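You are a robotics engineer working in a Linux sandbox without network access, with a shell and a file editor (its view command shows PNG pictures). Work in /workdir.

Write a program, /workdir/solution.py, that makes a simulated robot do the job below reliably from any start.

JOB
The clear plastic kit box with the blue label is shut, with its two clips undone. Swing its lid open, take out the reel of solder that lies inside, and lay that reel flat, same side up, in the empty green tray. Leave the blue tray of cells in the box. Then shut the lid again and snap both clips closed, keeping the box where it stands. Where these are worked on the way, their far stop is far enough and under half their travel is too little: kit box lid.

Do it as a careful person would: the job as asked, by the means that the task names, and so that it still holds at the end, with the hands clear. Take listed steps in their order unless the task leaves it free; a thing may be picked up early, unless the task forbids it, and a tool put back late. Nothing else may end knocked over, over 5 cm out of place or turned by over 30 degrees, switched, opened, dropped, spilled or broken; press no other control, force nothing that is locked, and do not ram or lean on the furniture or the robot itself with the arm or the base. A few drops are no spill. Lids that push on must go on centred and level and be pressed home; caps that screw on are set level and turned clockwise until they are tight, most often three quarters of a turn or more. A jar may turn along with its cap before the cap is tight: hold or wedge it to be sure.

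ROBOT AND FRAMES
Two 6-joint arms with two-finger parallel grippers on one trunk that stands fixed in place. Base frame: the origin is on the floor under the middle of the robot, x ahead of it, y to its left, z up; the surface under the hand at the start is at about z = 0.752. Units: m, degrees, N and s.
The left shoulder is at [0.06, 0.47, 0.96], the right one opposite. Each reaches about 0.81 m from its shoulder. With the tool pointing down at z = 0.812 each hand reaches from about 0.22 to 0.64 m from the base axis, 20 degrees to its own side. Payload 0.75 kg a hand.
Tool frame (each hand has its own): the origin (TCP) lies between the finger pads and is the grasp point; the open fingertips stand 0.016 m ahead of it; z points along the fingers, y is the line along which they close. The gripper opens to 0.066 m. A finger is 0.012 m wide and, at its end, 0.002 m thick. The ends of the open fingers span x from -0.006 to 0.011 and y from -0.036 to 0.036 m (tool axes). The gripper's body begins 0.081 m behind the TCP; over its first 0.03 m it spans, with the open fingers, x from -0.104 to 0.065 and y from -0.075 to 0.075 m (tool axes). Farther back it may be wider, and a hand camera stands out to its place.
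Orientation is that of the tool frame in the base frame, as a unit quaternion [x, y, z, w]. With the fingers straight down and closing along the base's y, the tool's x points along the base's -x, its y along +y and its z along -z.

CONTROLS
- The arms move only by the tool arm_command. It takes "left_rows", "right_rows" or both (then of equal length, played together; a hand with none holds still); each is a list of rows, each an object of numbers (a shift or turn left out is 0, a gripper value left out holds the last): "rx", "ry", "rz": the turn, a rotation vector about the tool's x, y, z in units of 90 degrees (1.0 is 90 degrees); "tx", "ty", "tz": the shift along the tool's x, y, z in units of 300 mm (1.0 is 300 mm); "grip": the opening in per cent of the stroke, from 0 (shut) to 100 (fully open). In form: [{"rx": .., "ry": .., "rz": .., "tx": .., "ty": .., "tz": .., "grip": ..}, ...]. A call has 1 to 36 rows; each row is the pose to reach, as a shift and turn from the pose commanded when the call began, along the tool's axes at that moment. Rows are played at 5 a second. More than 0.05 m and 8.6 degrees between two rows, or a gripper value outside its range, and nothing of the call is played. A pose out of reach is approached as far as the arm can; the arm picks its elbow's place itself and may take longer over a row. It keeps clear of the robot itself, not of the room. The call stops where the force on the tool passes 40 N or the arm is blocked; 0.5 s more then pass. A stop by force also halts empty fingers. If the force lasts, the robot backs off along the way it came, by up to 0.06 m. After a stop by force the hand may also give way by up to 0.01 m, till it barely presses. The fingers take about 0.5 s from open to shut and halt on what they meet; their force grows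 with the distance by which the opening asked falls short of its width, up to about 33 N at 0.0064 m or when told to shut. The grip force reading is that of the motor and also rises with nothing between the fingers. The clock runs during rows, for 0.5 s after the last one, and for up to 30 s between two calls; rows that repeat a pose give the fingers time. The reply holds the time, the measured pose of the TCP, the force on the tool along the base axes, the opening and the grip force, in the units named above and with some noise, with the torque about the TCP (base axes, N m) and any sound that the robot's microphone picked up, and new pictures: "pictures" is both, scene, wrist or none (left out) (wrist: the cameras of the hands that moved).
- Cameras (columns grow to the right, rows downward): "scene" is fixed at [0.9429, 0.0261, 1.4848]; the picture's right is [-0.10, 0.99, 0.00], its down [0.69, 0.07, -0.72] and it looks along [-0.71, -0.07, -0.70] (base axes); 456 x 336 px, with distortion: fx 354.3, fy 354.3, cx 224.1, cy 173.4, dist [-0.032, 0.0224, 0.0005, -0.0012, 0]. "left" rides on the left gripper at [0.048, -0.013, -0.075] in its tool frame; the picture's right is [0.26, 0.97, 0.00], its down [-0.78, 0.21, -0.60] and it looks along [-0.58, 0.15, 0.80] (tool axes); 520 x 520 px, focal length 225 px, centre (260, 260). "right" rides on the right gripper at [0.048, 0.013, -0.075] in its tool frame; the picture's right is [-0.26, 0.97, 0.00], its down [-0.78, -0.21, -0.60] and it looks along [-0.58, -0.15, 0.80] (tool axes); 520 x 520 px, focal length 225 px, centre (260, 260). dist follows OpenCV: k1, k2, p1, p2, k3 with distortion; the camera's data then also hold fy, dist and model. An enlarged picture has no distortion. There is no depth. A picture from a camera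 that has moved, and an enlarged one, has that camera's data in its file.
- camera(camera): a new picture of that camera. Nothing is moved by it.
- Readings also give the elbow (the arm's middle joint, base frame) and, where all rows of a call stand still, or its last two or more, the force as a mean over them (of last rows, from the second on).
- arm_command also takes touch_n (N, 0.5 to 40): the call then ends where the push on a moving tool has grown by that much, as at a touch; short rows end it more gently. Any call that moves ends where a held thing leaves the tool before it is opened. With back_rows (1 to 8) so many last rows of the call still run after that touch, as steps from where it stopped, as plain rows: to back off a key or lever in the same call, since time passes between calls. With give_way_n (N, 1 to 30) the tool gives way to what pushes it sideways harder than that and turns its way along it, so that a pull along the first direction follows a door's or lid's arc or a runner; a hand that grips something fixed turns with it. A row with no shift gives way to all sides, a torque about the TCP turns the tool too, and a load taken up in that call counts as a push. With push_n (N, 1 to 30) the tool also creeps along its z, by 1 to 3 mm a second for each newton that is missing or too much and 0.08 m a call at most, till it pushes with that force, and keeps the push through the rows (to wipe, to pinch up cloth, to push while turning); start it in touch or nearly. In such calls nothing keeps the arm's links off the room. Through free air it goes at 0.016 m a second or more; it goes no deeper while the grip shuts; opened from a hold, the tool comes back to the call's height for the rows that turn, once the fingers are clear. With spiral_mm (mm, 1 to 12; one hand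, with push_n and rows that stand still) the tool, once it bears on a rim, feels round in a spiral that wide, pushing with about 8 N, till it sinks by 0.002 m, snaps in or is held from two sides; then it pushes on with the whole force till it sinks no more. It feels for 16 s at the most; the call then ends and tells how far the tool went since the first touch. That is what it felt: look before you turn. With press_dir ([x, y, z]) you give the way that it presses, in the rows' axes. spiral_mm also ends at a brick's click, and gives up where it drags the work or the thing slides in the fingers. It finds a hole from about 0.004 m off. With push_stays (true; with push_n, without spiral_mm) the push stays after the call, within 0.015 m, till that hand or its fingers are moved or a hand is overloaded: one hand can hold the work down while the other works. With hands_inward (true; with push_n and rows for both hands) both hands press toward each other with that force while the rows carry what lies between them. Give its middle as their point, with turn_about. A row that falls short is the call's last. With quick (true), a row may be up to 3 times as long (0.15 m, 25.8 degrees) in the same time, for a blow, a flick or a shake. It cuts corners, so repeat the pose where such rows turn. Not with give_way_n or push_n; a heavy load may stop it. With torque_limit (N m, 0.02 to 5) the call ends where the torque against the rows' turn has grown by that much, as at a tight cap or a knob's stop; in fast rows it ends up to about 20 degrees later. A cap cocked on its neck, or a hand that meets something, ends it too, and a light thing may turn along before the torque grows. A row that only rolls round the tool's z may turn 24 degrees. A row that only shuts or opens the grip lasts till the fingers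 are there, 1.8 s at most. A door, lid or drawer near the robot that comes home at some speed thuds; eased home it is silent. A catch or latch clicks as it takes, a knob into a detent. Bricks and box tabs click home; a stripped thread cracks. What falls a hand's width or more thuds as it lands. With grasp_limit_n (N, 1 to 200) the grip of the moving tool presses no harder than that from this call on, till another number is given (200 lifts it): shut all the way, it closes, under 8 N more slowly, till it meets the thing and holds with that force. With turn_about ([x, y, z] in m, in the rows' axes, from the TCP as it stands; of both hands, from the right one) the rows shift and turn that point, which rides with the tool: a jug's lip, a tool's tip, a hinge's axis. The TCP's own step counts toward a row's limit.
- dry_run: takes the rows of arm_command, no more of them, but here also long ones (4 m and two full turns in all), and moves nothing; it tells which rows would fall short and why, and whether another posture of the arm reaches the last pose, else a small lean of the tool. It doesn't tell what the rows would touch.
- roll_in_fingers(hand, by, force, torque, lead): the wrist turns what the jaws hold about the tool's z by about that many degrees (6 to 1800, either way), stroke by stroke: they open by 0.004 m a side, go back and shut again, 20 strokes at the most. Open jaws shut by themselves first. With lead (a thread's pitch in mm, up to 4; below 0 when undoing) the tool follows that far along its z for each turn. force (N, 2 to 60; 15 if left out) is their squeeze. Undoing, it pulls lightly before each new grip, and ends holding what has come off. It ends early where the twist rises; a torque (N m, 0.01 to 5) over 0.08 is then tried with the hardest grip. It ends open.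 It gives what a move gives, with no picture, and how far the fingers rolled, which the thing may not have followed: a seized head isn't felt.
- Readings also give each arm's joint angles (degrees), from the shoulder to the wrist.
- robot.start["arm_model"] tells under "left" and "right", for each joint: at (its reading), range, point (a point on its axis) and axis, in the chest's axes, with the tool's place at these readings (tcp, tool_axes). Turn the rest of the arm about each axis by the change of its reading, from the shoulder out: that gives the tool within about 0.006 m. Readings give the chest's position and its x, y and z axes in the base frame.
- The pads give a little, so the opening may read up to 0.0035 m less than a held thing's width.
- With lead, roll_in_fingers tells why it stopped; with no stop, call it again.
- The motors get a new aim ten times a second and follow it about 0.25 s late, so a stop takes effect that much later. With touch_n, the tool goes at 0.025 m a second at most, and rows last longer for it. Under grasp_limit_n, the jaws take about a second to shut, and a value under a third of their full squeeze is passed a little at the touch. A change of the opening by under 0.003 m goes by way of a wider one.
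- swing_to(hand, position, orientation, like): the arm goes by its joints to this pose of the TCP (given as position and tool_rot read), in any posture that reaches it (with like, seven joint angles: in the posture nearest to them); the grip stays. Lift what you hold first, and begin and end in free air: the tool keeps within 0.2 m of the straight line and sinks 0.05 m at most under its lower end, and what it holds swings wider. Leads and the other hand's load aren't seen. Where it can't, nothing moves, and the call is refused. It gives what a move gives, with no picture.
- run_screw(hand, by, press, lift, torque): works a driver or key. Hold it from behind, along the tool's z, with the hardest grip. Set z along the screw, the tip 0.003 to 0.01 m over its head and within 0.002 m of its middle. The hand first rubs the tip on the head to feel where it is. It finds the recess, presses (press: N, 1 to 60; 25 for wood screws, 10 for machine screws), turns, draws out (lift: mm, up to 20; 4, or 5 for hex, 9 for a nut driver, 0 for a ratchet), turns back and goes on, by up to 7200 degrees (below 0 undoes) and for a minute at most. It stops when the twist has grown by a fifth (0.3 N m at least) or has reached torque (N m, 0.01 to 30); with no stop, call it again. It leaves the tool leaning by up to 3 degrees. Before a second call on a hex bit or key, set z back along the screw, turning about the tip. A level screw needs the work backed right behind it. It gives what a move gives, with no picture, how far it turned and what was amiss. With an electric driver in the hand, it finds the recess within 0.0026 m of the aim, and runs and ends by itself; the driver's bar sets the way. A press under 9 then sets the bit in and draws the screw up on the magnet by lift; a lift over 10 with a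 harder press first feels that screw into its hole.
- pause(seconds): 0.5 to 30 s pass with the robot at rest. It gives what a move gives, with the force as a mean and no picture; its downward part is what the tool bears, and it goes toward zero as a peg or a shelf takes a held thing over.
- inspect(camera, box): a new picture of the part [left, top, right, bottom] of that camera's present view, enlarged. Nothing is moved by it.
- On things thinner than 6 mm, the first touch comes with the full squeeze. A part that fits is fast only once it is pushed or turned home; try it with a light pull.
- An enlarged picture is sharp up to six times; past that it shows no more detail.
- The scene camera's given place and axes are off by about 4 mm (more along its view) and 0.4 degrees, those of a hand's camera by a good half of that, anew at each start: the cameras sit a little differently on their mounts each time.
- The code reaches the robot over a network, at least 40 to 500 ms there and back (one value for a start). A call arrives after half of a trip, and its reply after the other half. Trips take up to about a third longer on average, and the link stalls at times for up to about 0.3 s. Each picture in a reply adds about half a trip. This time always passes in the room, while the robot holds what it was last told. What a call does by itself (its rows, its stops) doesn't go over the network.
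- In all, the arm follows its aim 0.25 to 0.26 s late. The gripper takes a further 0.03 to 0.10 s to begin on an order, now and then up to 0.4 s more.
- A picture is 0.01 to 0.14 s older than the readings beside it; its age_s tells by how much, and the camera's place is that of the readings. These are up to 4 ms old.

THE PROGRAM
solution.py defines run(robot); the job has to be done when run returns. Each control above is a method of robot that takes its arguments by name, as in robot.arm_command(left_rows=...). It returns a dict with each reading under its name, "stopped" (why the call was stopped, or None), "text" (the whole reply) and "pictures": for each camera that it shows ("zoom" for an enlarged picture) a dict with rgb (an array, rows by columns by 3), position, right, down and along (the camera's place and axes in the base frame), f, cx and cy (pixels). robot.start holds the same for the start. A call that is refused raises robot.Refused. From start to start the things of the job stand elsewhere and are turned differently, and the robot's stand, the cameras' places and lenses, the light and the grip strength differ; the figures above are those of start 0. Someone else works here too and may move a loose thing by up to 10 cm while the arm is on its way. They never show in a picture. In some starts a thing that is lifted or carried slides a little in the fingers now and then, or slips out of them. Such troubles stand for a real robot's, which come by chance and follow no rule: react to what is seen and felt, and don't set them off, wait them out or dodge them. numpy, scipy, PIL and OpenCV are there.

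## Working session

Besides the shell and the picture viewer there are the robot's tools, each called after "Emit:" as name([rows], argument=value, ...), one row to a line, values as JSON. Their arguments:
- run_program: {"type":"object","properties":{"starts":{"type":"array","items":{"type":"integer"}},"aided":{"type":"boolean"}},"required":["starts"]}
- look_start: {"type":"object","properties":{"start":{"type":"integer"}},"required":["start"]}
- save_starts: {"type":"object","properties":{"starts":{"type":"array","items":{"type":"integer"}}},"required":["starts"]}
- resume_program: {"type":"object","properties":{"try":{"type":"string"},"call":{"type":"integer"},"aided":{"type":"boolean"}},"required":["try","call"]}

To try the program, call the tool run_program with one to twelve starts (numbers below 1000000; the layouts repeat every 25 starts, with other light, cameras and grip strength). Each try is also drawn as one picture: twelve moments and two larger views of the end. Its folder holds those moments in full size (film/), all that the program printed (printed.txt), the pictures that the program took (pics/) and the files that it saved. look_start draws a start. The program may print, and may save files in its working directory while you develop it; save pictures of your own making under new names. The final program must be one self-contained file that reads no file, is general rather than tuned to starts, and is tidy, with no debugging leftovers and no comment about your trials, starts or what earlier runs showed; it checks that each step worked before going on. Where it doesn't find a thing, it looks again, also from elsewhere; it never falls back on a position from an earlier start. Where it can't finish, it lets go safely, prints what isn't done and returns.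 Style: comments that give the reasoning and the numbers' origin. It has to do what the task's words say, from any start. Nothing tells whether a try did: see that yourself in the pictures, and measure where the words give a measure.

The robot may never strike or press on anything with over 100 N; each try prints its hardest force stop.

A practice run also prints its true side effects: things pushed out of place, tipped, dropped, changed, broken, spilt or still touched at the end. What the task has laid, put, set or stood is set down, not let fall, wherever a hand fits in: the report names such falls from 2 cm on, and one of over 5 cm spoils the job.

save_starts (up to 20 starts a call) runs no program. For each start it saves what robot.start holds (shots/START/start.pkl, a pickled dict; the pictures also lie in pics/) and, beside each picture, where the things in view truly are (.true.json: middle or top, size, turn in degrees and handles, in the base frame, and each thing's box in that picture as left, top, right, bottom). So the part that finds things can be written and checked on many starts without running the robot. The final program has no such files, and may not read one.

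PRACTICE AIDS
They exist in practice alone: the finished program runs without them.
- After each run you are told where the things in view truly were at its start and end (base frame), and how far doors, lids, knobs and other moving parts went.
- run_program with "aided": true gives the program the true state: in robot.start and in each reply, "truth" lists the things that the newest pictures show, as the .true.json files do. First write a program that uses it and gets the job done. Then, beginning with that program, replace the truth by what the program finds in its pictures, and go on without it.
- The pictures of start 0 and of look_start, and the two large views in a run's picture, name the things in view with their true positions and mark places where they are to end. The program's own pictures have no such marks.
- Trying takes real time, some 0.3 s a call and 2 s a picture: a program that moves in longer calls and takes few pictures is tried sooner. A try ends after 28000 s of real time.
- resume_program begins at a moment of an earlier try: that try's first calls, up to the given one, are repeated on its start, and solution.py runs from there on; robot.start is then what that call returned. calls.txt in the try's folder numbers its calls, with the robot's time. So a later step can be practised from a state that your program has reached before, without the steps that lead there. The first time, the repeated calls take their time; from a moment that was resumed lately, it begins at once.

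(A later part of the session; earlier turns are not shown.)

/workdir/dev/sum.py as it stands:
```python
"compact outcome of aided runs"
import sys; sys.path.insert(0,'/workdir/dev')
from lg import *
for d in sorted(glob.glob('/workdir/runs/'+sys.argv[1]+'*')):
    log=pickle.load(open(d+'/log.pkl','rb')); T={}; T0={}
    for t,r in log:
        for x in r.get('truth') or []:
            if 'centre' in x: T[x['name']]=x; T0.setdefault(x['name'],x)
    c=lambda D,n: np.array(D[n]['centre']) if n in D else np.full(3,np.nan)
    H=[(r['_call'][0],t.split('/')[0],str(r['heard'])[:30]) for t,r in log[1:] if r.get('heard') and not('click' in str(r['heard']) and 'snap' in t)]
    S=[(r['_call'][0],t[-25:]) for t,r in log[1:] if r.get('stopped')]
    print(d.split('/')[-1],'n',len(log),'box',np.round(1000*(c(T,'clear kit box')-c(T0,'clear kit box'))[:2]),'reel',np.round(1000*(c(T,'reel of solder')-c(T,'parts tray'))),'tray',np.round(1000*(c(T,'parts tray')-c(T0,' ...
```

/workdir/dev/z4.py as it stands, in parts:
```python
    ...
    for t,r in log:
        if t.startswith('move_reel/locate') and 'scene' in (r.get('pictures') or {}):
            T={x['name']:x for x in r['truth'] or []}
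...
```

Emit:
run_program(starts=[46,54,55,56,57,58,59,60,61,62,63,64], aided=true)

```text
start 46: the program ran to its end; ended at 161 s after 112 calls; force stops 0; side effects: none; picture: runs/039_start46/film.png
truly, at the start (base frame, m): kit box lid middle [0.324, 0.008, 0.791], turned to -0.0 degrees (shut 0.0, open 186.0); reel of solder middle [0.36, 0.0, 0.766], turned -90.0 degrees; parts tray top [0.603, 0.029, 0.754], turned -40.0 degrees; left kit box clip middle [0.278, -0.083, 0.786], turned to 80.0 degrees (shut 0.0, open 80.0); yellow wire reel middle [0.33, 0.15, 0.763], turned -90.0 degrees; fresh alkaline cell middle [0.275, 0.042, 0.761], turned 0.0 degrees; clear kit box middle [0.325, 0.009, 0.769], turned 0.0 degrees; fresh alkaline cell middle [0.275, 0.025, 0.761], turned 0.0 degrees; fresh alkaline cell middle [0.275, 0.008, 0.761], turned 0.0 degrees; fresh alkaline cell middle [0.275, -0.009, 0.761], turned 0.0 degrees; tray of fresh cells middle [0.275, 0.0, 0.76], turned 0.0 degrees; fresh alkaline cell middle [0.275, -0.026, 0.761], turned 0.0 degrees; fresh alkaline cell middle [0.275, -0.043, 0.761], turned 0.0 degrees; sealed controller board pack middle [0.486, -0.259, 0.76], turned 0.0 degrees; parts tray middle [0.603, 0.029, 0.764], turned -40.0 degrees; sealed character display pack middle [0.429, -0.364, 0.761], turned 0.0 degrees
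truly, at the end (base frame, m): kit box lid middle [0.325, 0.008, 0.791], turned to -0.0 degrees (shut 0.0, open 186.0); reel of solder middle [0.602, 0.029, 0.767], turned -46.0 degrees; parts tray top [0.603, 0.029, 0.754], turned -40.0 degrees; right kit box clip middle [0.372, -0.076, 0.781], turned to -0.0 degrees (shut 0.0, open 80.0); left kit box clip middle [0.278, -0.076, 0.779], turned to 0.0 degrees (shut 0.0, open 80.0); yellow wire reel middle [0.33, 0.15, 0.763], turned -90.0 degrees; sealed controller board pack middle [0.486, -0.259, 0.76], turned 0.0 degrees; fresh alkaline cell middle [0.275, -0.043, 0.761], turned 0.0 degrees; fresh alkaline cell middle [0.275, 0.042, 0.761], turned 0.0 degrees; sealed character display pack middle [0.429, -0.364, 0.761], turned 0.0 degrees; fresh alkaline cell middle [0.275, -0.026, 0.761], turned 0.0 degrees; fresh alkaline cell middle [0.275, 0.025, 0.761], turned 0.0 degrees; ultrasonic sensor middle [0.496, -0.309, 0.759], turned -103.0 degrees; clear kit box middle [0.325, 0.009, 0.769], turned 0.0 degrees; fresh alkaline cell middle [0.275, -0.009, 0.761], turned 0.0 degrees; fresh alkaline cell middle [0.275, 0.008, 0.761], turned 0.0 degrees
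truly, parts that move: kit box lid turns from 0 (shut) to 186 (open) degrees: -0 at the start, -0 to 181.5 on the way, -0 at the end; left kit box clip turns from 0 (shut) to 80 (open) degrees: 80 at the start, 0 to 80 on the way, 0 at the end; right kit box clip turns from 0 (shut) to 80 (open) degrees: 80 at the start, -0 to 80 on the way, -0 at the end; ctrl key slides from 0 (shut) to 4 (open) mm: -0 at the start, -0 to -0 on the way, -0 at the end; fn key slides from 0 (shut) to 4 (open) mm: -0 at the start, -0 to -0 on the way, -0 at the end; shift key slides from 0 (shut) to 4 (open) mm: -0 at the start, -0 to -0 on the way, -0 at the end; caps key slides from 0 (shut) to 4 (open) mm: -0 at the start, -0 to -0 on the way, -0 at the end; alt key slides from 0 (shut) to 4 (open) mm: -0 at the start, -0 to -0 on the way, -0 at the end

start 54: the program ran to its end; ended at 185 s after 112 calls; force stops 0; side effects: none; picture: runs/039_start54/film.png
truly, at the start (base frame, m): kit box lid middle [0.324, 0.108, 0.791], turned to -0.0 degrees (shut 0.0, open 186.0); reel of solder middle [0.36, 0.1, 0.766], turned -90.0 degrees; parts tray top [0.609, 0.189, 0.754], turned -80.0 degrees; left kit box clip middle [0.278, 0.017, 0.786], turned to 80.0 degrees (shut 0.0, open 80.0); fresh alkaline cell middle [0.275, 0.057, 0.761], turned 0.0 degrees; fresh alkaline cell middle [0.275, 0.074, 0.761], turned 0.0 degrees; fresh alkaline cell middle [0.275, 0.091, 0.761], turned 0.0 degrees; yellow wire reel middle [0.33, 0.25, 0.763], turned -90.0 degrees; fresh alkaline cell middle [0.275, 0.108, 0.761], turned 0.0 degrees; clear kit box middle [0.325, 0.108, 0.769], turned 0.0 degrees; tray of fresh cells middle [0.275, 0.1, 0.76], turned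 0.0 degrees; fresh alkaline cell middle [0.275, 0.125, 0.761], turned 0.0 degrees; fresh alkaline cell middle [0.275, 0.142, 0.761], turned 0.0 degrees; sealed controller board pack middle [0.486, -0.159, 0.76], turned 0.0 degrees; sealed character display pack middle [0.429, -0.265, 0.761], turned 0.0 degrees; ultrasonic sensor middle [0.496, -0.209, 0.759], turned -103.0 degrees
truly, at the end (base frame, m): kit box lid middle [0.325, 0.106, 0.791], turned to -0.0 degrees (shut 0.0, open 186.0); reel of solder middle [0.609, 0.192, 0.767], turned -95.0 degrees; parts tray top [0.609, 0.189, 0.754], turned -80.0 degrees; right kit box clip middle [0.373, 0.022, 0.781], turned to 0.0 degrees (shut 0.0, open 80.0); left kit box clip middle [0.279, 0.022, 0.779], turned to 0.0 degrees (shut 0.0, open 80.0); yellow wire reel middle [0.33, 0.25, 0.763], turned -90.0 degrees; sealed controller board pack middle [0.486, -0.159, 0.76], turned 0.0 degrees; fresh alkaline cell middle [0.276, 0.055, 0.761], turned 0.0 degrees; sealed character display pack middle [0.429, -0.265, 0.761], turned 0.0 degrees; fresh alkaline cell middle [0.276, 0.072, 0.761], turned 0.0 degrees; fresh alkaline cell middle [0.275, 0.14, 0.761], turned 0.0 degrees; ultrasonic sensor middle [0.496, -0.209, 0.759], turned -103.0 degrees; fresh alkaline cell middle [0.275, 0.123, 0.761], turned 0.0 degrees; fresh alkaline cell middle [0.276, 0.089, 0.761], turned 0.0 degrees; sealed diode pack middle [0.503, -0.249, 0.758], turned 0.0 degrees; clear kit box middle [0.326, 0.106, 0.769], turned 0.0 degrees
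truly, parts that move: kit box lid turns from 0 (shut) to 186 (open) degrees: -0 at the start, -0 to 181.5 on the way, -0 at the end; left kit box clip turns from 0 (shut) to 80 (open) degrees: 80 at the start, 0 to 80 on the way, 0 at the end; right kit box clip turns from 0 (shut) to 80 (open) degrees: 80 at the start, 0 to 80 on the way, 0 at the end; ctrl key slides from 0 (shut) to 4 (open) mm: -0 at the start, -0 to -0 on the way, -0 at the end; shift key slides from 0 (shut) to 4 (open) mm: -0 at the start, -0 to -0 on the way, -0 at the end; fn key slides from 0 (shut) to 4 (open) mm: -0 at the start, -0 to -0 on the way, -0 at the end; caps key slides from 0 (shut) to 4 (open) mm: -0 at the start, -0 to -0 on the way, -0 at the end; tab key slides from 0 (shut) to 4 (open) mm: -0 at the start, -0 to -0 on the way, -0 at the end

start 55: the program ran to its end; ended at 176 s after 114 calls; force stops 0; side effects: none; picture: runs/039_start55/film.png
truly, at the start (base frame, m): kit box lid middle [0.324, -0.042, 0.791], turned to -0.0 degrees (shut 0.0, open 186.0); reel of solder middle [0.36, -0.05, 0.766], turned -90.0 degrees; parts tray top [0.543, -0.021, 0.754], turned -103.0 degrees; left kit box clip middle [0.278, -0.133, 0.786], turned to 80.0 degrees (shut 0.0, open 80.0); fresh alkaline cell middle [0.275, -0.008, 0.761], turned 0.0 degrees; yellow wire reel middle [0.33, 0.1, 0.763], turned -90.0 degrees; fresh alkaline cell middle [0.275, -0.025, 0.761], turned 0.0 degrees; fresh alkaline cell middle [0.275, -0.042, 0.761], turned 0.0 degrees; clear kit box middle [0.325, -0.041, 0.769], turned 0.0 degrees; fresh alkaline cell middle [0.275, -0.059, 0.761], turned 0.0 degrees; tray of fresh cells middle [0.275, -0.05, 0.76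], turned 0.0 degrees; fresh alkaline cell middle [0.275, -0.076, 0.761], turned 0.0 degrees; fresh alkaline cell middle [0.275, -0.093, 0.761], turned 0.0 degrees; parts tray middle [0.543, -0.021, 0.764], turned -103.0 degrees; sealed controller board pack middle [0.486, -0.309, 0.76], turned 0.0 degrees; sealed character display pack middle [0.429, -0.414, 0.761], turned 0.0 degrees
truly, at the end (base frame, m): kit box lid middle [0.325, -0.042, 0.791], turned to -0.0 degrees (shut 0.0, open 186.0); reel of solder middle [0.545, -0.021, 0.767], turned -65.0 degrees; parts tray top [0.543, -0.021, 0.754], turned -103.0 degrees; right kit box clip middle [0.372, -0.126, 0.781], turned to 0.1 degrees (shut 0.0, open 80.0); left kit box clip middle [0.278, -0.126, 0.779], turned to 0.0 degrees (shut 0.0, open 80.0); yellow wire reel middle [0.33, 0.1, 0.763], turned -90.0 degrees; fresh alkaline cell middle [0.275, -0.093, 0.761], turned 0.0 degrees; sealed controller board pack middle [0.486, -0.309, 0.76], turned 0.0 degrees; fresh alkaline cell middle [0.275, -0.076, 0.761], turned 0.0 degrees; fresh alkaline cell middle [0.275, -0.008, 0.761], turned 0.0 degrees; sealed character display pack middle [0.429, -0.414, 0.761], turned 0.0 degrees; fresh alkaline cell middle [0.275, -0.059, 0.761], turned 0.0 degrees; ultrasonic sensor middle [0.496, -0.359, 0.759], turned -103.0 degrees; fresh alkaline cell middle [0.275, -0.025, 0.761], turned 0.0 degrees; clear kit box middle [0.325, -0.041, 0.769], turned 0.0 degrees; tray of fresh cells middle [0.275, -0.05, 0.76], turned 0.0 degrees
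truly, parts that move: kit box lid turns from 0 (shut) to 186 (open) degrees: -0 at the start, -0 to 181.5 on the way, -0 at the end; left kit box clip turns from 0 (shut) to 80 (open) degrees: 80 at the start, 0 to 80 on the way, 0 at the end; right kit box clip turns from 0 (shut) to 80 (open) degrees: 80 at the start, 0.1 to 80 on the way, 0.1 at the end; ctrl key slides from 0 (shut) to 4 (open) mm: -0 at the start, -0 to -0 on the way, -0 at the end; fn key slides from 0 (shut) to 4 (open) mm: -0 at the start, -0 to -0 on the way, -0 at the end; shift key slides from 0 (shut) to 4 (open) mm: -0 at the start, -0 to -0 on the way, -0 at the end; caps key slides from 0 (shut) to 4 (open) mm: -0 at the start, -0 to -0 on the way, -0 at the end; alt key slides from 0 (shut) to 4 (open) mm: -0 at the start, -0 to -0 on the way, -0 at the end

start 56: the program ran to its end; ended at 159 s after 116 calls; force stops 0; side effects: none; picture: runs/039_start56/film.png
truly, at the start (base frame, m): kit box lid middle [0.324, -0.042, 0.791], turned to -0.0 degrees (shut 0.0, open 186.0); reel of solder middle [0.36, -0.05, 0.766], turned -90.0 degrees; parts tray top [0.618, -0.05, 0.754], turned -151.0 degrees; left kit box clip middle [0.277, -0.133, 0.786], turned to 80.0 degrees (shut 0.0, open 80.0); yellow wire reel middle [0.33, 0.1, 0.763], turned -90.0 degrees; clear kit box middle [0.325, -0.042, 0.769], turned 0.0 degrees; fresh alkaline cell middle [0.275, -0.008, 0.761], turned 0.0 degrees; fresh alkaline cell middle [0.275, -0.025, 0.761], turned 0.0 degrees; fresh alkaline cell middle [0.275, -0.042, 0.761], turned 0.0 degrees; fresh alkaline cell middle [0.275, -0.059, 0.761], turned 0.0 degrees; tray of fresh cells middle [0.275, -0.05,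 0.76], turned 0.0 degrees; fresh alkaline cell middle [0.275, -0.076, 0.761], turned 0.0 degrees; fresh alkaline cell middle [0.275, -0.093, 0.761], turned 0.0 degrees; sealed controller board pack middle [0.486, -0.309, 0.76], turned 0.0 degrees; sealed character display pack middle [0.429, -0.415, 0.761], turned 0.0 degrees; ultrasonic sensor middle [0.496, -0.359, 0.759], turned -103.0 degrees
truly, at the end (base frame, m): kit box lid middle [0.324, -0.045, 0.791], turned to -0.0 degrees (shut 0.0, open 186.0); reel of solder middle [0.614, -0.05, 0.767], turned -135.0 degrees; parts tray top [0.618, -0.05, 0.754], turned -151.0 degrees; right kit box clip middle [0.371, -0.129, 0.781], turned to 0.1 degrees (shut 0.0, open 80.0); left kit box clip middle [0.277, -0.13, 0.779], turned to 0.0 degrees (shut 0.0, open 80.0); yellow wire reel middle [0.33, 0.1, 0.763], turned -90.0 degrees; sealed controller board pack middle [0.486, -0.309, 0.76], turned 0.0 degrees; fresh alkaline cell middle [0.274, -0.096, 0.761], turned 0.0 degrees; sealed character display pack middle [0.429, -0.415, 0.761], turned 0.0 degrees; fresh alkaline cell middle [0.274, -0.079, 0.761], turned 0.0 degrees; fresh alkaline cell middle [0.274, -0.011, 0.761], turned 0.0 degrees; ultrasonic sensor middle [0.496, -0.359, 0.759], turned -103.0 degrees; fresh alkaline cell middle [0.274, -0.062, 0.761], turned 0.0 degrees; fresh alkaline cell middle [0.274, -0.028, 0.761], turned 0.0 degrees; sealed diode pack middle [0.503, -0.399, 0.758], turned 0.0 degrees; clear kit box middle [0.324, -0.045, 0.769], turned 0.0 degrees
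truly, parts that move: kit box lid turns from 0 (shut) to 186 (open) degrees: -0 at the start, -0 to 181.5 on the way, -0 at the end; left kit box clip turns from 0 (shut) to 80 (open) degrees: 80 at the start, 0 to 80 on the way, 0 at the end; right kit box clip turns from 0 (shut) to 80 (open) degrees: 80 at the start, 0.1 to 80 on the way, 0.1 at the end; ctrl key slides from 0 (shut) to 4 (open) mm: -0 at the start, -0 to -0 on the way, -0 at the end; fn key slides from 0 (shut) to 4 (open) mm: -0 at the start, -0 to -0 on the way, -0 at the end; alt key slides from 0 (shut) to 4 (open) mm: -0 at the start, -0 to -0 on the way, -0 at the end; shift key slides from 0 (shut) to 4 (open) mm: -0 at the start, -0 to -0 on the way, -0 at the end; z key slides from 0 (shut) to 4 (open) mm: -0 at the start, -0 to -0 on the way, -0 at the end

start 57: the program ran to its end; ended at 162 s after 115 calls; force stops 0; side effects: none; picture: runs/039_start57/film.png
truly, at the start (base frame, m): kit box lid middle [0.374, -0.042, 0.791], turned to -0.0 degrees (shut 0.0, open 186.0); reel of solder middle [0.41, -0.05, 0.766], turned -90.0 degrees; parts tray top [0.593, -0.028, 0.754], turned 131.0 degrees; fresh alkaline cell middle [0.325, -0.008, 0.761], turned 0.0 degrees; fresh alkaline cell middle [0.325, -0.025, 0.761], turned 0.0 degrees; fresh alkaline cell middle [0.325, -0.042, 0.761], turned 0.0 degrees; yellow wire reel middle [0.38, 0.1, 0.763], turned -90.0 degrees; fresh alkaline cell middle [0.325, -0.059, 0.761], turned 0.0 degrees; tray of fresh cells middle [0.325, -0.05, 0.76], turned 0.0 degrees; clear kit box middle [0.375, -0.042, 0.769], turned 0.0 degrees; fresh alkaline cell middle [0.325, -0.076, 0.761], turned 0.0 degrees;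 fresh alkaline cell middle [0.325, -0.093, 0.761], turned 0.0 degrees; sealed controller board pack middle [0.536, -0.31, 0.76], turned 0.0 degrees
truly, at the end (base frame, m): kit box lid middle [0.376, -0.043, 0.791], turned to -0.0 degrees (shut 0.0, open 186.0); reel of solder middle [0.597, -0.022, 0.767], turned -71.0 degrees; parts tray top [0.593, -0.028, 0.754], turned 131.0 degrees; right kit box clip middle [0.423, -0.127, 0.781], turned to 0.1 degrees (shut 0.0, open 80.0); left kit box clip middle [0.329, -0.127, 0.779], turned to 0.0 degrees (shut 0.0, open 80.0); yellow wire reel middle [0.38, 0.1, 0.763], turned -90.0 degrees; sealed controller board pack middle [0.536, -0.31, 0.76], turned 0.0 degrees; fresh alkaline cell middle [0.326, -0.094, 0.761], turned 0.0 degrees; sealed character display pack middle [0.479, -0.415, 0.761], turned 0.0 degrees; fresh alkaline cell middle [0.326, -0.077, 0.761], turned 0.0 degrees; fresh alkaline cell middle [0.326, -0.009, 0.761], turned 0.0 degrees; ultrasonic sensor middle [0.546, -0.359, 0.759], turned -103.0 degrees; fresh alkaline cell middle [0.326, -0.06, 0.761], turned 0.0 degrees; fresh alkaline cell middle [0.326, -0.026, 0.761], turned 0.0 degrees; clear kit box middle [0.376, -0.043, 0.769], turned 0.0 degrees; sealed diode pack middle [0.553, -0.399, 0.758], turned 0.0 degrees
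truly, parts that move: kit box lid turns from 0 (shut) to 186 (open) degrees: -0 at the start, -0 to 181.5 on the way, -0 at the end; right kit box clip turns from 0 (shut) to 80 (open) degrees: 80 at the start, 0.1 to 80 on the way, 0.1 at the end; left kit box clip turns from 0 (shut) to 80 (open) degrees: 80 at the start, 0 to 80 on the way, 0 at the end; ctrl key slides from 0 (shut) to 4 (open) mm: -0 at the start, -0 to -0 on the way, -0 at the end; fn key slides from 0 (shut) to 4 (open) mm: -0 at the start, -0 to -0 on the way, -0 at the end; shift key slides from 0 (shut) to 4 (open) mm: -0 at the start, -0 to -0 on the way, -0 at the end; alt key slides from 0 (shut) to 4 (open) mm: -0 at the start, -0 to -0 on the way, -0 at the end; caps key slides from 0 (shut) to 4 (open) mm: -0 at the start, -0 to -0 on the way, -0 at the end

start 58: the program ran to its end; ended at 154 s after 111 calls; force stops 0; side effects: none; picture: runs/039_start58/film.png
truly, at the start (base frame, m): kit box lid middle [0.324, -0.092, 0.791], turned to -0.0 degrees (shut 0.0, open 186.0); reel of solder middle [0.36, -0.1, 0.766], turned -90.0 degrees; parts tray top [0.555, -0.023, 0.754], turned -138.0 degrees; left kit box clip middle [0.277, -0.183, 0.786], turned to 80.0 degrees (shut 0.0, open 80.0); yellow wire reel middle [0.33, 0.05, 0.763], turned -90.0 degrees; fresh alkaline cell middle [0.275, -0.058, 0.761], turned 0.0 degrees; fresh alkaline cell middle [0.275, -0.075, 0.761], turned 0.0 degrees; fresh alkaline cell middle [0.275, -0.092, 0.761], turned 0.0 degrees; clear kit box middle [0.325, -0.092, 0.769], turned 0.0 degrees; fresh alkaline cell middle [0.275, -0.109, 0.761], turned 0.0 degrees; tray of fresh cells middle [0.275, -0.1,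 0.76], turned 0.0 degrees; fresh alkaline cell middle [0.275, -0.126, 0.761], turned 0.0 degrees; fresh alkaline cell middle [0.275, -0.143, 0.761], turned 0.0 degrees; parts tray middle [0.555, -0.023, 0.764], turned -138.0 degrees; sealed controller board pack middle [0.486, -0.359, 0.76], turned 0.0 degrees; sealed character display pack middle [0.429, -0.465, 0.761], turned 0.0 degrees
truly, at the end (base frame, m): kit box lid middle [0.325, -0.093, 0.791], turned to -0.0 degrees (shut 0.0, open 186.0); reel of solder middle [0.558, -0.028, 0.767], turned -125.0 degrees; parts tray top [0.555, -0.023, 0.754], turned -138.0 degrees; right kit box clip middle [0.372, -0.177, 0.781], turned to 0.1 degrees (shut 0.0, open 80.0); left kit box clip middle [0.278, -0.177, 0.779], turned to 0.0 degrees (shut 0.0, open 80.0); yellow wire reel middle [0.33, 0.05, 0.763], turned -90.0 degrees; sealed controller board pack middle [0.486, -0.359, 0.76], turned 0.0 degrees; fresh alkaline cell middle [0.275, -0.144, 0.761], turned 0.0 degrees; sealed character display pack middle [0.429, -0.465, 0.761], turned 0.0 degrees; fresh alkaline cell middle [0.275, -0.127, 0.761], turned 0.0 degrees; fresh alkaline cell middle [0.275, -0.059, 0.761], turned 0.0 degrees; ultrasonic sensor middle [0.496, -0.409, 0.759], turned -103.0 degrees; fresh alkaline cell middle [0.275, -0.11, 0.761], turned 0.0 degrees; fresh alkaline cell middle [0.275, -0.076, 0.761], turned 0.0 degrees; sealed diode pack middle [0.503, -0.449, 0.758], turned 0.0 degrees; clear kit box middle [0.325, -0.092, 0.769], turned 0.0 degrees
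truly, parts that move: kit box lid turns from 0 (shut) to 186 (open) degrees: -0 at the start, -0 to 181.5 on the way, -0 at the end; left kit box clip turns from 0 (shut) to 80 (open) degrees: 80 at the start, 0 to 80 on the way, 0 at the end; right kit box clip turns from 0 (shut) to 80 (open) degrees: 80 at the start, 0.1 to 80 on the way, 0.1 at the end; ctrl key slides from 0 (shut) to 4 (open) mm: -0 at the start, -0 to -0 on the way, -0 at the end; fn key slides from 0 (shut) to 4 (open) mm: -0 at the start, -0 to -0 on the way, -0 at the end; shift key slides from 0 (shut) to 4 (open) mm: -0 at the start, -0 to -0 on the way, -0 at the end; alt key slides from 0 (shut) to 4 (open) mm: -0 at the start, -0 to -0 on the way, -0 at the end; caps key slides from 0 (shut) to 4 (open) mm: -0 at the start, -0 to -0 on the way, -0 at the end

start 59: the program ran to its end; ended at 159 s after 116 calls; force stops 0; side effects: none; picture: runs/039_start59/film.png
truly, at the start (base frame, m): kit box lid middle [0.374, 0.008, 0.791], turned to -0.0 degrees (shut 0.0, open 186.0); reel of solder middle [0.41, 0.0, 0.766], turned -90.0 degrees; parts tray top [0.579, 0.035, 0.754], turned -77.0 degrees; fresh alkaline cell middle [0.325, 0.042, 0.761], turned 0.0 degrees; fresh alkaline cell middle [0.325, 0.025, 0.761], turned 0.0 degrees; fresh alkaline cell middle [0.325, 0.008, 0.761], turned 0.0 degrees; yellow wire reel middle [0.38, 0.15, 0.763], turned -90.0 degrees; fresh alkaline cell middle [0.325, -0.009, 0.761], turned 0.0 degrees; tray of fresh cells middle [0.325, 0.0, 0.76], turned 0.0 degrees; fresh alkaline cell middle [0.325, -0.043, 0.761], turned 0.0 degrees; clear kit box middle [0.375, 0.008, 0.769], turned 0.0 degrees; fresh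 alkaline cell middle [0.325, -0.026, 0.761], turned 0.0 degrees; sealed controller board pack middle [0.536, -0.26, 0.76], turned 0.0 degrees; sealed character display pack middle [0.479, -0.365, 0.761], turned 0.0 degrees; ultrasonic sensor middle [0.546, -0.309, 0.759], turned -103.0 degrees
truly, at the end (base frame, m): kit box lid middle [0.374, 0.007, 0.791], turned to -0.0 degrees (shut 0.0, open 186.0); reel of solder middle [0.581, 0.031, 0.767], turned -91.0 degrees; parts tray top [0.579, 0.035, 0.754], turned -77.0 degrees; right kit box clip middle [0.421, -0.077, 0.781], turned to 0.1 degrees (shut 0.0, open 80.0); left kit box clip middle [0.327, -0.077, 0.779], turned to 0.0 degrees (shut 0.0, open 80.0); yellow wire reel middle [0.38, 0.15, 0.763], turned -90.0 degrees; sealed controller board pack middle [0.536, -0.26, 0.76], turned 0.0 degrees; fresh alkaline cell middle [0.324, -0.044, 0.761], turned 0.0 degrees; fresh alkaline cell middle [0.324, -0.027, 0.761], turned 0.0 degrees; sealed character display pack middle [0.479, -0.365, 0.761], turned 0.0 degrees; fresh alkaline cell middle [0.324, 0.041, 0.761], turned 0.0 degrees; ultrasonic sensor middle [0.546, -0.309, 0.759], turned -103.0 degrees; fresh alkaline cell middle [0.324, -0.01, 0.761], turned 0.0 degrees; fresh alkaline cell middle [0.324, 0.024, 0.761], turned 0.0 degrees; clear kit box middle [0.374, 0.007, 0.769], turned 0.0 degrees; sealed diode pack middle [0.553, -0.349, 0.758], turned 0.0 degrees
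truly, parts that move: kit box lid turns from 0 (shut) to 186 (open) degrees: -0 at the start, -0 to 181.5 on the way, -0 at the end; right kit box clip turns from 0 (shut) to 80 (open) degrees: 80 at the start, 0.1 to 80 on the way, 0.1 at the end; left kit box clip turns from 0 (shut) to 80 (open) degrees: 80 at the start, 0 to 80 on the way, 0 at the end; ctrl key slides from 0 (shut) to 4 (open) mm: -0 at the start, -0 to -0 on the way, -0 at the end; fn key slides from 0 (shut) to 4 (open) mm: -0 at the start, -0 to -0 on the way, -0 at the end; shift key slides from 0 (shut) to 4 (open) mm: -0 at the start, -0 to -0 on the way, -0 at the end; alt key slides from 0 (shut) to 4 (open) mm: -0 at the start, -0 to -0 on the way, -0 at the end; caps key slides from 0 (shut) to 4 (open) mm: -0 at the start, -0 to -0 on the way, -0 at the end

start 60: the program ran to its end; ended at 165 s after 117 calls; force stops 0; side effects: none; picture: runs/039_start60/film.png
truly, at the start (base frame, m): kit box lid middle [0.374, 0.008, 0.791], turned to -0.0 degrees (shut 0.0, open 186.0); reel of solder middle [0.41, 0.0, 0.766], turned -90.0 degrees; parts tray top [0.571, 0.001, 0.754], turned -48.0 degrees; left kit box clip middle [0.328, -0.083, 0.786], turned to 80.0 degrees (shut 0.0, open 80.0); yellow wire reel middle [0.38, 0.15, 0.763], turned -90.0 degrees; fresh alkaline cell middle [0.325, 0.042, 0.761], turned 0.0 degrees; fresh alkaline cell middle [0.325, 0.025, 0.761], turned 0.0 degrees; fresh alkaline cell middle [0.325, -0.043, 0.761], turned 0.0 degrees; fresh alkaline cell middle [0.325, 0.008, 0.761], turned 0.0 degrees; fresh alkaline cell middle [0.325, -0.026, 0.761], turned 0.0 degrees; clear kit box middle [0.375, 0.009, 0.769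], turned 0.0 degrees; fresh alkaline cell middle [0.325, -0.009, 0.761], turned 0.0 degrees; tray of fresh cells middle [0.325, 0.0, 0.76], turned 0.0 degrees; sealed controller board pack middle [0.536, -0.259, 0.76], turned 0.0 degrees; sealed character display pack middle [0.479, -0.364, 0.761], turned 0.0 degrees; ultrasonic sensor middle [0.546, -0.309, 0.759], turned -103.0 degrees
truly, at the end (base frame, m): kit box lid middle [0.375, 0.009, 0.791], turned to -0.0 degrees (shut 0.0, open 186.0); reel of solder middle [0.572, 0.0, 0.767], turned -125.0 degrees; parts tray top [0.571, 0.001, 0.754], turned -48.0 degrees; right kit box clip middle [0.422, -0.075, 0.781], turned to 0.1 degrees (shut 0.0, open 80.0); left kit box clip middle [0.328, -0.076, 0.779], turned to -0.0 degrees (shut 0.0, open 80.0); yellow wire reel middle [0.38, 0.15, 0.763], turned -90.0 degrees; sealed controller board pack middle [0.536, -0.259, 0.76], turned 0.0 degrees; fresh alkaline cell middle [0.325, -0.042, 0.761], turned 0.0 degrees; sealed character display pack middle [0.479, -0.364, 0.761], turned 0.0 degrees; fresh alkaline cell middle [0.325, -0.025, 0.761], turned 0.0 degrees; ultrasonic sensor middle [0.546, -0.309, 0.759], turned -103.0 degrees; fresh alkaline cell middle [0.325, 0.043, 0.761], turned 0.0 degrees; fresh alkaline cell middle [0.325, -0.008, 0.761], turned 0.0 degrees; sealed diode pack middle [0.553, -0.349, 0.758], turned 0.0 degrees; fresh alkaline cell middle [0.325, 0.026, 0.761], turned 0.0 degrees; clear kit box middle [0.375, 0.009, 0.769], turned 0.0 degrees
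truly, parts that move: kit box lid turns from 0 (shut) to 186 (open) degrees: -0 at the start, -0 to 181.5 on the way, -0 at the end; left kit box clip turns from 0 (shut) to 80 (open) degrees: 80 at the start, -0 to 80 on the way, -0 at the end; right kit box clip turns from 0 (shut) to 80 (open) degrees: 80 at the start, 0.1 to 80 on the way, 0.1 at the end; ctrl key slides from 0 (shut) to 4 (open) mm: -0 at the start, -0 to -0 on the way, -0 at the end; fn key slides from 0 (shut) to 4 (open) mm: -0 at the start, -0 to -0 on the way, -0 at the end; shift key slides from 0 (shut) to 4 (open) mm: -0 at the start, -0 to -0 on the way, -0 at the end; alt key slides from 0 (shut) to 4 (open) mm: -0 at the start, -0 to -0 on the way, -0 at the end; caps key slides from 0 (shut) to 4 (open) mm: -0 at the start, -0 to -0 on the way, -0 at the end

start 61: the program ran to its end; ended at 199 s after 111 calls; force stops 0; side effects: none; picture: runs/039_start61/film.png
truly, at the start (base frame, m): kit box lid middle [0.324, 0.108, 0.791], turned to -0.0 degrees (shut 0.0, open 186.0); reel of solder middle [0.36, 0.1, 0.766], turned -90.0 degrees; parts tray top [0.561, 0.154, 0.754], turned 159.0 degrees; right kit box clip middle [0.372, 0.017, 0.787], turned to 80.0 degrees (shut 0.0, open 80.0); left kit box clip middle [0.278, 0.017, 0.786], turned to 80.0 degrees (shut 0.0, open 80.0); fresh alkaline cell middle [0.275, 0.057, 0.761], turned 0.0 degrees; yellow wire reel middle [0.33, 0.25, 0.763], turned -90.0 degrees; sealed controller board pack middle [0.486, -0.159, 0.76], turned 0.0 degrees; fresh alkaline cell middle [0.275, 0.074, 0.761], turned 0.0 degrees; fresh alkaline cell middle [0.275, 0.091, 0.761], turned 0.0 degrees; clear kit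 box middle [0.325, 0.108, 0.769], turned 0.0 degrees; tray of fresh cells middle [0.275, 0.1, 0.76], turned 0.0 degrees; fresh alkaline cell middle [0.275, 0.108, 0.761], turned 0.0 degrees; ultrasonic sensor middle [0.496, -0.209, 0.759], turned -103.0 degrees; sealed character display pack middle [0.429, -0.265, 0.761], turned 0.0 degrees; fresh alkaline cell middle [0.275, 0.125, 0.761], turned 0.0 degrees
truly, at the end (base frame, m): kit box lid middle [0.325, 0.107, 0.791], turned to -0.0 degrees (shut 0.0, open 186.0); reel of solder middle [0.556, 0.139, 0.767], turned -50.0 degrees; parts tray top [0.559, 0.151, 0.754], turned 158.0 degrees; right kit box clip middle [0.372, 0.023, 0.781], turned to 0.0 degrees (shut 0.0, open 80.0); left kit box clip middle [0.278, 0.023, 0.779], turned to 0.0 degrees (shut 0.0, open 80.0); yellow wire reel middle [0.33, 0.25, 0.763], turned -90.0 degrees; sealed controller board pack middle [0.486, -0.159, 0.76], turned 0.0 degrees; fresh alkaline cell middle [0.275, 0.056, 0.761], turned 0.0 degrees; sealed character display pack middle [0.429, -0.265, 0.761], turned 0.0 degrees; fresh alkaline cell middle [0.275, 0.073, 0.761], turned 0.0 degrees; ultrasonic sensor middle [0.496, -0.209, 0.759], turned -103.0 degrees; fresh alkaline cell middle [0.275, 0.141, 0.761], turned 0.0 degrees; fresh alkaline cell middle [0.275, 0.09, 0.761], turned 0.0 degrees; sealed diode pack middle [0.503, -0.249, 0.758], turned 0.0 degrees; fresh alkaline cell middle [0.275, 0.124, 0.761], turned 0.0 degrees; clear kit box middle [0.325, 0.108, 0.769], turned 0.0 degrees
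truly, parts that move: kit box lid turns from 0 (shut) to 186 (open) degrees: -0 at the start, -0 to 181.5 on the way, -0 at the end; right kit box clip turns from 0 (shut) to 80 (open) degrees: 80 at the start, 0 to 80 on the way, 0 at the end; left kit box clip turns from 0 (shut) to 80 (open) degrees: 80 at the start, 0 to 80 on the way, 0 at the end; ctrl key slides from 0 (shut) to 4 (open) mm: -0 at the start, -0 to -0 on the way, -0 at the end; fn key slides from 0 (shut) to 4 (open) mm: -0 at the start, -0 to -0 on the way, -0 at the end; shift key slides from 0 (shut) to 4 (open) mm: -0 at the start, -0 to -0 on the way, -0 at the end; caps key slides from 0 (shut) to 4 (open) mm: -0 at the start, -0 to -0 on the way, -0 at the end; alt key slides from 0 (shut) to 4 (open) mm: -0 at the start, -0 to -0 on the way, -0 at the end

start 62: the program ran to its end; ended at 199 s after 108 calls; force stops 0; side effects: none; picture: runs/039_start62/film.png
truly, at the start (base frame, m): kit box lid middle [0.424, 0.008, 0.791], turned to -0.0 degrees (shut 0.0, open 186.0); reel of solder middle [0.46, 0.0, 0.766], turned -90.0 degrees; parts tray top [0.629, 0.07, 0.754], turned -170.0 degrees; fresh alkaline cell middle [0.375, 0.042, 0.761], turned 0.0 degrees; yellow wire reel middle [0.43, 0.15, 0.763], turned -90.0 degrees; fresh alkaline cell middle [0.375, 0.025, 0.761], turned 0.0 degrees; fresh alkaline cell middle [0.375, -0.043, 0.761], turned 0.0 degrees; fresh alkaline cell middle [0.375, 0.008, 0.761], turned 0.0 degrees; fresh alkaline cell middle [0.375, -0.026, 0.761], turned 0.0 degrees; fresh alkaline cell middle [0.375, -0.009, 0.761], turned 0.0 degrees; tray of fresh cells middle [0.375, 0.0, 0.76], turned 0.0 degrees; clear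 kit box middle [0.425, 0.009, 0.769], turned 0.0 degrees; sealed controller board pack middle [0.586, -0.259, 0.76], turned 0.0 degrees; parts tray middle [0.629, 0.07, 0.764], turned -170.0 degrees; sealed character display pack middle [0.529, -0.364, 0.761], turned 0.0 degrees; ultrasonic sensor middle [0.596, -0.309, 0.759], turned -103.0 degrees
truly, at the end (base frame, m): kit box lid middle [0.425, 0.009, 0.791], turned to -0.0 degrees (shut 0.0, open 186.0); reel of solder middle [0.634, 0.068, 0.767], turned -60.0 degrees; parts tray top [0.629, 0.07, 0.754], turned -170.0 degrees; right kit box clip middle [0.472, -0.076, 0.781], turned to -0.0 degrees (shut 0.0, open 80.0); left kit box clip middle [0.378, -0.076, 0.779], turned to 0.0 degrees (shut 0.0, open 80.0); yellow wire reel middle [0.43, 0.15, 0.763], turned -90.0 degrees; sealed controller board pack middle [0.586, -0.259, 0.76], turned 0.0 degrees; fresh alkaline cell middle [0.375, -0.042, 0.761], turned 0.0 degrees; sealed character display pack middle [0.529, -0.364, 0.761], turned 0.0 degrees; fresh alkaline cell middle [0.375, -0.025, 0.761], turned 0.0 degrees; fresh alkaline cell middle [0.375, 0.043, 0.761], turned 0.0 degrees; ultrasonic sensor middle [0.596, -0.309, 0.759], turned -103.0 degrees; fresh alkaline cell middle [0.375, -0.008, 0.761], turned 0.0 degrees; fresh alkaline cell middle [0.375, 0.026, 0.761], turned 0.0 degrees; sealed diode pack middle [0.603, -0.349, 0.758], turned 0.0 degrees; clear kit box middle [0.425, 0.009, 0.769], turned 0.0 degrees
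truly, parts that move: kit box lid turns from 0 (shut) to 186 (open) degrees: -0 at the start, -0 to 181.5 on the way, -0 at the end; right kit box clip turns from 0 (shut) to 80 (open) degrees: 80 at the start, -0 to 80 on the way, -0 at the end; left kit box clip turns from 0 (shut) to 80 (open) degrees: 80 at the start, 0 to 80 on the way, 0 at the end; ctrl key slides from 0 (shut) to 4 (open) mm: -0 at the start, -0 to -0 on the way, -0 at the end; fn key slides from 0 (shut) to 4 (open) mm: -0 at the start, -0 to -0 on the way, -0 at the end; shift key slides from 0 (shut) to 4 (open) mm: -0 at the start, -0 to -0 on the way, -0 at the end

start 63: the program ran to its end; ended at 196 s after 113 calls; force stops 0; side effects: none; picture: runs/039_start63/film.png
truly, at the start (base frame, m): kit box lid middle [0.424, -0.042, 0.791], turned to -0.0 degrees (shut 0.0, open 186.0); reel of solder middle [0.46, -0.05, 0.766], turned -90.0 degrees; parts tray top [0.602, -0.103, 0.754], turned 84.0 degrees; yellow wire reel middle [0.43, 0.1, 0.763], turned -90.0 degrees; fresh alkaline cell middle [0.375, -0.008, 0.761], turned 0.0 degrees; fresh alkaline cell middle [0.375, -0.025, 0.761], turned 0.0 degrees; fresh alkaline cell middle [0.375, -0.042, 0.761], turned 0.0 degrees; fresh alkaline cell middle [0.375, -0.059, 0.761], turned 0.0 degrees; tray of fresh cells middle [0.375, -0.05, 0.76], turned 0.0 degrees; clear kit box middle [0.425, -0.041, 0.769], turned 0.0 degrees; fresh alkaline cell middle [0.375, -0.076, 0.761], turned 0.0 degrees; fresh alkaline cell middle [0.375, -0.093, 0.761], turned 0.0 degrees; parts tray middle [0.602, -0.103, 0.764], turned 84.0 degrees; sealed controller board pack middle [0.586, -0.309, 0.76], turned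 0.0 degrees
truly, at the end (base frame, m): kit box lid middle [0.425, -0.042, 0.791], turned to -0.0 degrees (shut 0.0, open 186.0); reel of solder middle [0.6, -0.103, 0.767], turned -85.0 degrees; parts tray top [0.602, -0.103, 0.754], turned 84.0 degrees; right kit box clip middle [0.472, -0.126, 0.781], turned to 0.0 degrees (shut 0.0, open 80.0); left kit box clip middle [0.378, -0.126, 0.779], turned to 0.0 degrees (shut 0.0, open 80.0); yellow wire reel middle [0.43, 0.1, 0.763], turned -90.0 degrees; sealed controller board pack middle [0.586, -0.309, 0.76], turned 0.0 degrees; fresh alkaline cell middle [0.375, -0.093, 0.761], turned 0.0 degrees; sealed character display pack middle [0.529, -0.414, 0.761], turned 0.0 degrees; fresh alkaline cell middle [0.375, -0.076, 0.761], turned 0.0 degrees; fresh alkaline cell middle [0.375, -0.008, 0.761], turned 0.0 degrees; ultrasonic sensor middle [0.596, -0.359, 0.759], turned -103.0 degrees; fresh alkaline cell middle [0.375, -0.059, 0.761], turned 0.0 degrees; fresh alkaline cell middle [0.375, -0.025, 0.761], turned 0.0 degrees; sealed diode pack middle [0.603, -0.399, 0.758], turned 0.0 degrees; clear kit box middle [0.425, -0.042, 0.769], turned 0.0 degrees
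truly, parts that move: kit box lid turns from 0 (shut) to 186 (open) degrees: -0 at the start, -0 to 181.5 on the way, -0 at the end; right kit box clip turns from 0 (shut) to 80 (open) degrees: 80 at the start, 0 to 80 on the way, 0 at the end; left kit box clip turns from 0 (shut) to 80 (open) degrees: 80 at the start, 0 to 80 on the way, 0 at the end; ctrl key slides from 0 (shut) to 4 (open) mm: -0 at the start, -0 to -0 on the way, -0 at the end; fn key slides from 0 (shut) to 4 (open) mm: -0 at the start, -0 to -0 on the way, -0 at the end; alt key slides from 0 (shut) to 4 (open) mm: -0 at the start, -0 to -0 on the way, -0 at the end; shift key slides from 0 (shut) to 4 (open) mm: -0 at the start, -0 to -0 on the way, -0 at the end

start 64: the program ran to its end; ended at 167 s after 117 calls; force stops 0; side effects: none; picture: runs/039_start64/film.png
truly, at the start (base frame, m): kit box lid middle [0.324, -0.092, 0.791], turned to -0.0 degrees (shut 0.0, open 186.0); reel of solder middle [0.36, -0.1, 0.766], turned -90.0 degrees; parts tray top [0.586, -0.057, 0.754], turned -85.0 degrees; right kit box clip middle [0.372, -0.183, 0.787], turned to 80.0 degrees (shut 0.0, open 80.0); left kit box clip middle [0.278, -0.183, 0.786], turned to 80.0 degrees (shut 0.0, open 80.0); yellow wire reel middle [0.33, 0.05, 0.763], turned -90.0 degrees; fresh alkaline cell middle [0.275, -0.058, 0.761], turned 0.0 degrees; fresh alkaline cell middle [0.275, -0.075, 0.761], turned 0.0 degrees; fresh alkaline cell middle [0.275, -0.092, 0.761], turned 0.0 degrees; clear kit box middle [0.325, -0.091, 0.769], turned 0.0 degrees; fresh alkaline cell middle [0.275, -0.109, 0.761], turned 0.0 degrees; tray of fresh cells middle [0.275, -0.1, 0.76], turned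 0.0 degrees; fresh alkaline cell middle [0.275, -0.126, 0.761], turned 0.0 degrees; sealed controller board pack middle [0.486, -0.359, 0.76], turned 0.0 degrees; fresh alkaline cell middle [0.275, -0.143, 0.761], turned 0.0 degrees; ultrasonic sensor middle [0.496, -0.409, 0.759], turned -103.0 degrees
truly, at the end (base frame, m): kit box lid middle [0.323, -0.094, 0.791], turned to -0.0 degrees (shut 0.0, open 186.0); reel of solder middle [0.584, -0.055, 0.767], turned -70.0 degrees; parts tray top [0.586, -0.057, 0.754], turned -85.0 degrees; right kit box clip middle [0.371, -0.178, 0.781], turned to -0.0 degrees (shut 0.0, open 80.0); left kit box clip middle [0.277, -0.178, 0.779], turned to -0.0 degrees (shut 0.0, open 80.0); yellow wire reel middle [0.33, 0.05, 0.763], turned -90.0 degrees; sealed controller board pack middle [0.486, -0.359, 0.76], turned 0.0 degrees; fresh alkaline cell middle [0.274, -0.145, 0.761], turned 0.0 degrees; fresh alkaline cell middle [0.274, -0.128, 0.761], turned 0.0 degrees; sealed character display pack middle [0.429, -0.464, 0.761], turned 0.0 degrees; ultrasonic sensor middle [0.496, -0.409, 0.759], turned -103.0 degrees; fresh alkaline cell middle [0.274, -0.06, 0.761], turned 0.0 degrees; fresh alkaline cell middle [0.274, -0.111, 0.761], turned 0.0 degrees; clear kit box middle [0.324, -0.094, 0.769], turned 0.0 degrees; sealed diode pack middle [0.503, -0.449, 0.758], turned 0.0 degrees; tray of fresh cells middle [0.274, -0.102, 0.76], turned 0.0 degrees
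truly, parts that move: kit box lid turns from 0 (shut) to 186 (open) degrees: -0 at the start, -0 to 181.5 on the way, -0 at the end; right kit box clip turns from 0 (shut) to 80 (open) degrees: 80 at the start, -0 to 80 on the way, -0 at the end; left kit box clip turns from 0 (shut) to 80 (open) degrees: 80 at the start, -0 to 80 on the way, -0 at the end; ctrl key slides from 0 (shut) to 4 (open) mm: -0 at the start, -0 to -0 on the way, -0 at the end; fn key slides from 0 (shut) to 4 (open) mm: -0 at the start, -0 to -0 on the way, -0 at the end; shift key slides from 0 (shut) to 4 (open) mm: -0 at the start, -0 to -0 on the way, -0 at the end; caps key slides from 0 (shut) to 4 (open) mm: -0 at the start, -0 to -0 on the way, -0 at the end; alt key slides from 0 (shut) to 4 (open) mm: -0 at the start, -0 to -0 on the way, -0 at the end
```

```bash
cd /workdir; cp dev/final_v1.py solution.py; python3 dev/sum.py 039 | cut -c1-200; grep -E "move_reel|find_reel|Tray|surprise|   T" runs/039_start61/notes.txt | sed 's/  */ /g; s/\[181.5, 80.0, 80.0\]//; s/move_reel\///' | cut -c1-150 | sed -n 4,42p
```

```text
039_start46 n 113 box [0. 0.] reel [-1.  0.  3.] tray [0. 0.] [-0.0, 0.0, -0.0] [] [] 
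039_start54 n 113 box [ 1. -2.] reel [0. 3. 3.] tray [0. 0.] [-0.0, 0.0, 0.0] [] [] 
039_start55 n 115 box [0. 0.] reel [2. 0. 3.] tray [0. 0.] [-0.0, 0.0, 0.1] [] [] 
039_start56 n 117 box [-1. -3.] reel [-4.  0.  3.] tray [0. 0.] [-0.0, 0.0, 0.1] [] [] 
039_start57 n 116 box [ 1. -1.] reel [4. 6. 3.] tray [0. 0.] [-0.0, 0.0, 0.1] [] [] 
039_start58 n 112 box [0. 0.] reel [ 3. -5.  3.] tray [0. 0.] [-0.0, 0.0, 0.1] [] [] 
039_start59 n 117 box [-1. -1.] reel [ 2. -4.  3.] tray [0. 0.] [-0.0, 0.0, 0.1] [(75, 'shut_lid', 'thud')] [] 
039_start60 n 118 box [0. 0.] reel [ 1. -1.  3.] tray [0. 0.] [-0.0, -0.0, 0.1] [] [] 
039_start61 n 112 box [0. 0.] reel [ -3. -12.   3.] tray [-2. -3.] [-0.0, 0.0, 0.0] [(72, 'shut_lid', 'thud')] [] 
039_start62 n 109 box [0. 0.] reel [ 5. -2.  3.] tray [0. 0.] [-0.0, 0.0, -0.0] [] [] 
039_start63 n 114 box [ 0. -1.] reel [-2.  0.  3.] tray [0. 0.] [-0.0, 0.0, 0.0] [] [] 
039_start64 n 118 box [-1. -3.] reel [-2.  2.  3.] tray [0. 0.] [-0.0, -0.0, -0.0] [] [] 
 T lid 181.5 [80.0, 80.0] box [0.325, 0.108] 0.0 reel [0.36, 0.1, 0.766] 1
> 32 register scene -> Tray [0.5619 0.1551] -20.5
 #33 survey/move l t 61.1 n 14 [0.5347, 0.216, 0.8643] F [-14.7, 6.0, 1.9] gap 0.0663 q [ 81 22 54 -58] 
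 surprise l [3. 8. 9.] [ 1.8 -0.7 0.6] {'loose': False}
> 35 register l[[10.6 10. 8.2] [-0.8 -0.3 1.4 0.6 -1.3 2.4]] -> Tray [0.5619 0.1551] -20.5
> 36 register scene -> Tray [0.5618 0.155 ] -20.5
 #37 look_for_reel/move l t 67.2 n 9 [0.3397, 0.141, 0.8976] F [11.3, -9.7, -4.5] gap 0.0663 q [101 26 59 -90] 
> 39 find_reel left -> Reel [0.3615 0.1136 0.7824] tilt 1.3
 #40 pick/move l t 71.2 n 3 [0.37, 0.1326, 0.876] F [-9.8, 7.8, 1.4] gap 0.0663 q [ 99 26 54 -84] 
> 42 find_reel left -> Reel [0.3622 0.1127 0.7833] tilt 2.2
 #43 pick/move l t 75.3 n 4 [0.3606, 0.1113, 0.8184] F [-8.8, 8.8, 4.2] gap 0.0663 q [ 99 29 46 -85] 
> 45 find_reel left -> Reel [0.3647 0.1137 0.784 ] tilt 1.8
 #46 pick/settle/move l t 79.7 n 6 [0.3597, 0.0989, 0.7818] F [-8.7, 9.6, 4.9] gap 0.0663 q [ 98 31 42 -87] 
 #47 pick/set_gap l t 81.5 n 1 [0.3613, 0.0975, 0.7816] F [-6.6, 6.9, 4.3] gap 0.0475 q [ 98 31 42 -87] 
 #48 pick/move l t 83.6 n 6 [0.3566, 0.1017, 0.8245] F [-0.4, 1.2, -10.2] gap 0.0475 q [ 98 28 48 -82] 
 T lid 181.5 [80.0, 80.0] box [0.325, 0.108] 0.0 reel [0.356, 0.103, 0.809] 1
 #50 lay/move l t 87.7 n 12 [0.5478, 0.1677, 0.8241] F [-18.2, 8.2, 0.8] gap 0.0475 q [ 73 20 50 -51] 
> 51 register scene -> Tray [0.5634 0.153 ] -20.5
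 #52 lay/settle/move l t 90.5 n 5 [0.5606, 0.1418, 0.8122] F [-19.1, 10.7, 0.9] gap 0.0475 q [ 65 18 51 -48] 
 #53 lay/release/move l t 93.2 n 9 [0.5603, 0.1408, 0.7813] F [2.6, -0.2, 9.1] gap 0.0475 q [ 66 19 46 -49] 
 #54 lay/release/set_gap l t 94.6 n 1 [0.5589, 0.1419, 0.7754] F [-9.5, 5.9, 5.9] gap 0.0606 q [ 66 19 46 -50] 
 #55 lay/release/move l t 96.7 n 6 [0.5599, 0.1424, 0.8126] F [-0.6, -1.0, -9.0] gap 0.061 q [ 64 18 52 -47] 
 T lid 181.5 [80.0, 80.0] box [0.325, 0.108] 0.0 reel [0.556, 0.139, 0.767] 0
 #57 lies_in_tray/move l t 99.0 n 4 [0.5428, 0.1828, 0.8749] F [17.5, -9.4, -4.5] gap 0.0659 q [ 75 19 54 -50] 
> 59 find_reel left -> Reel [0.5583 0.1478 0.7842] tilt 2.3
 surprise l [-1. -5. -1.] [-1.9 0.1 0.7] {'loose': True}
> 61 register l[[11.1 9.8 7. ] [-0.8 -0.3 1.4 0.6 -1.3 2.4]] -> Tray [0.5646 0.1575] -22.1
 #62 move l t 105.2 n 3 [0.5438, 0.1849, 0.9059] F [-0.1, -0.7, -9.0] gap 0.0659 q [ 72 17 59 -48] 
 #63 park/move l t 109.0 n 14 [0.321, 0.3198, 0.9815] F [12.1, -1.8, -2.8] gap 0.0659 q [131 52 70 -21] 
 surprise r [-1. 1. -2.] [ 0.1 0.1 -0. ] {}
 T lid -0.0 [80.0, 80.0] box [0.325, 0.108] 0.0 reel [0.556, 0.139, 0.767] 0
 surprise l [-0. -2. 2.] [ 0.2 -0.4 0.3] {}
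 surprise r [-2. 4. 1.] [-0.4 0.6 0.2] {}
 T lid -0.0 [0.0, 79.9] box [0.325, 0.108] 0.0 reel [0.556, 0.139, 0.767] 0
 surprise r [0. 1. 0.] [-0. -0.1 -0.1] {}
 T lid -0.0 [0.0, 0.0] box [0.325, 0.108] 0.0 reel [0.556, 0.139, 0.767] 0
 surprise r [ 0. 0. -0.] [0.2 0.3 0. ] {}
```

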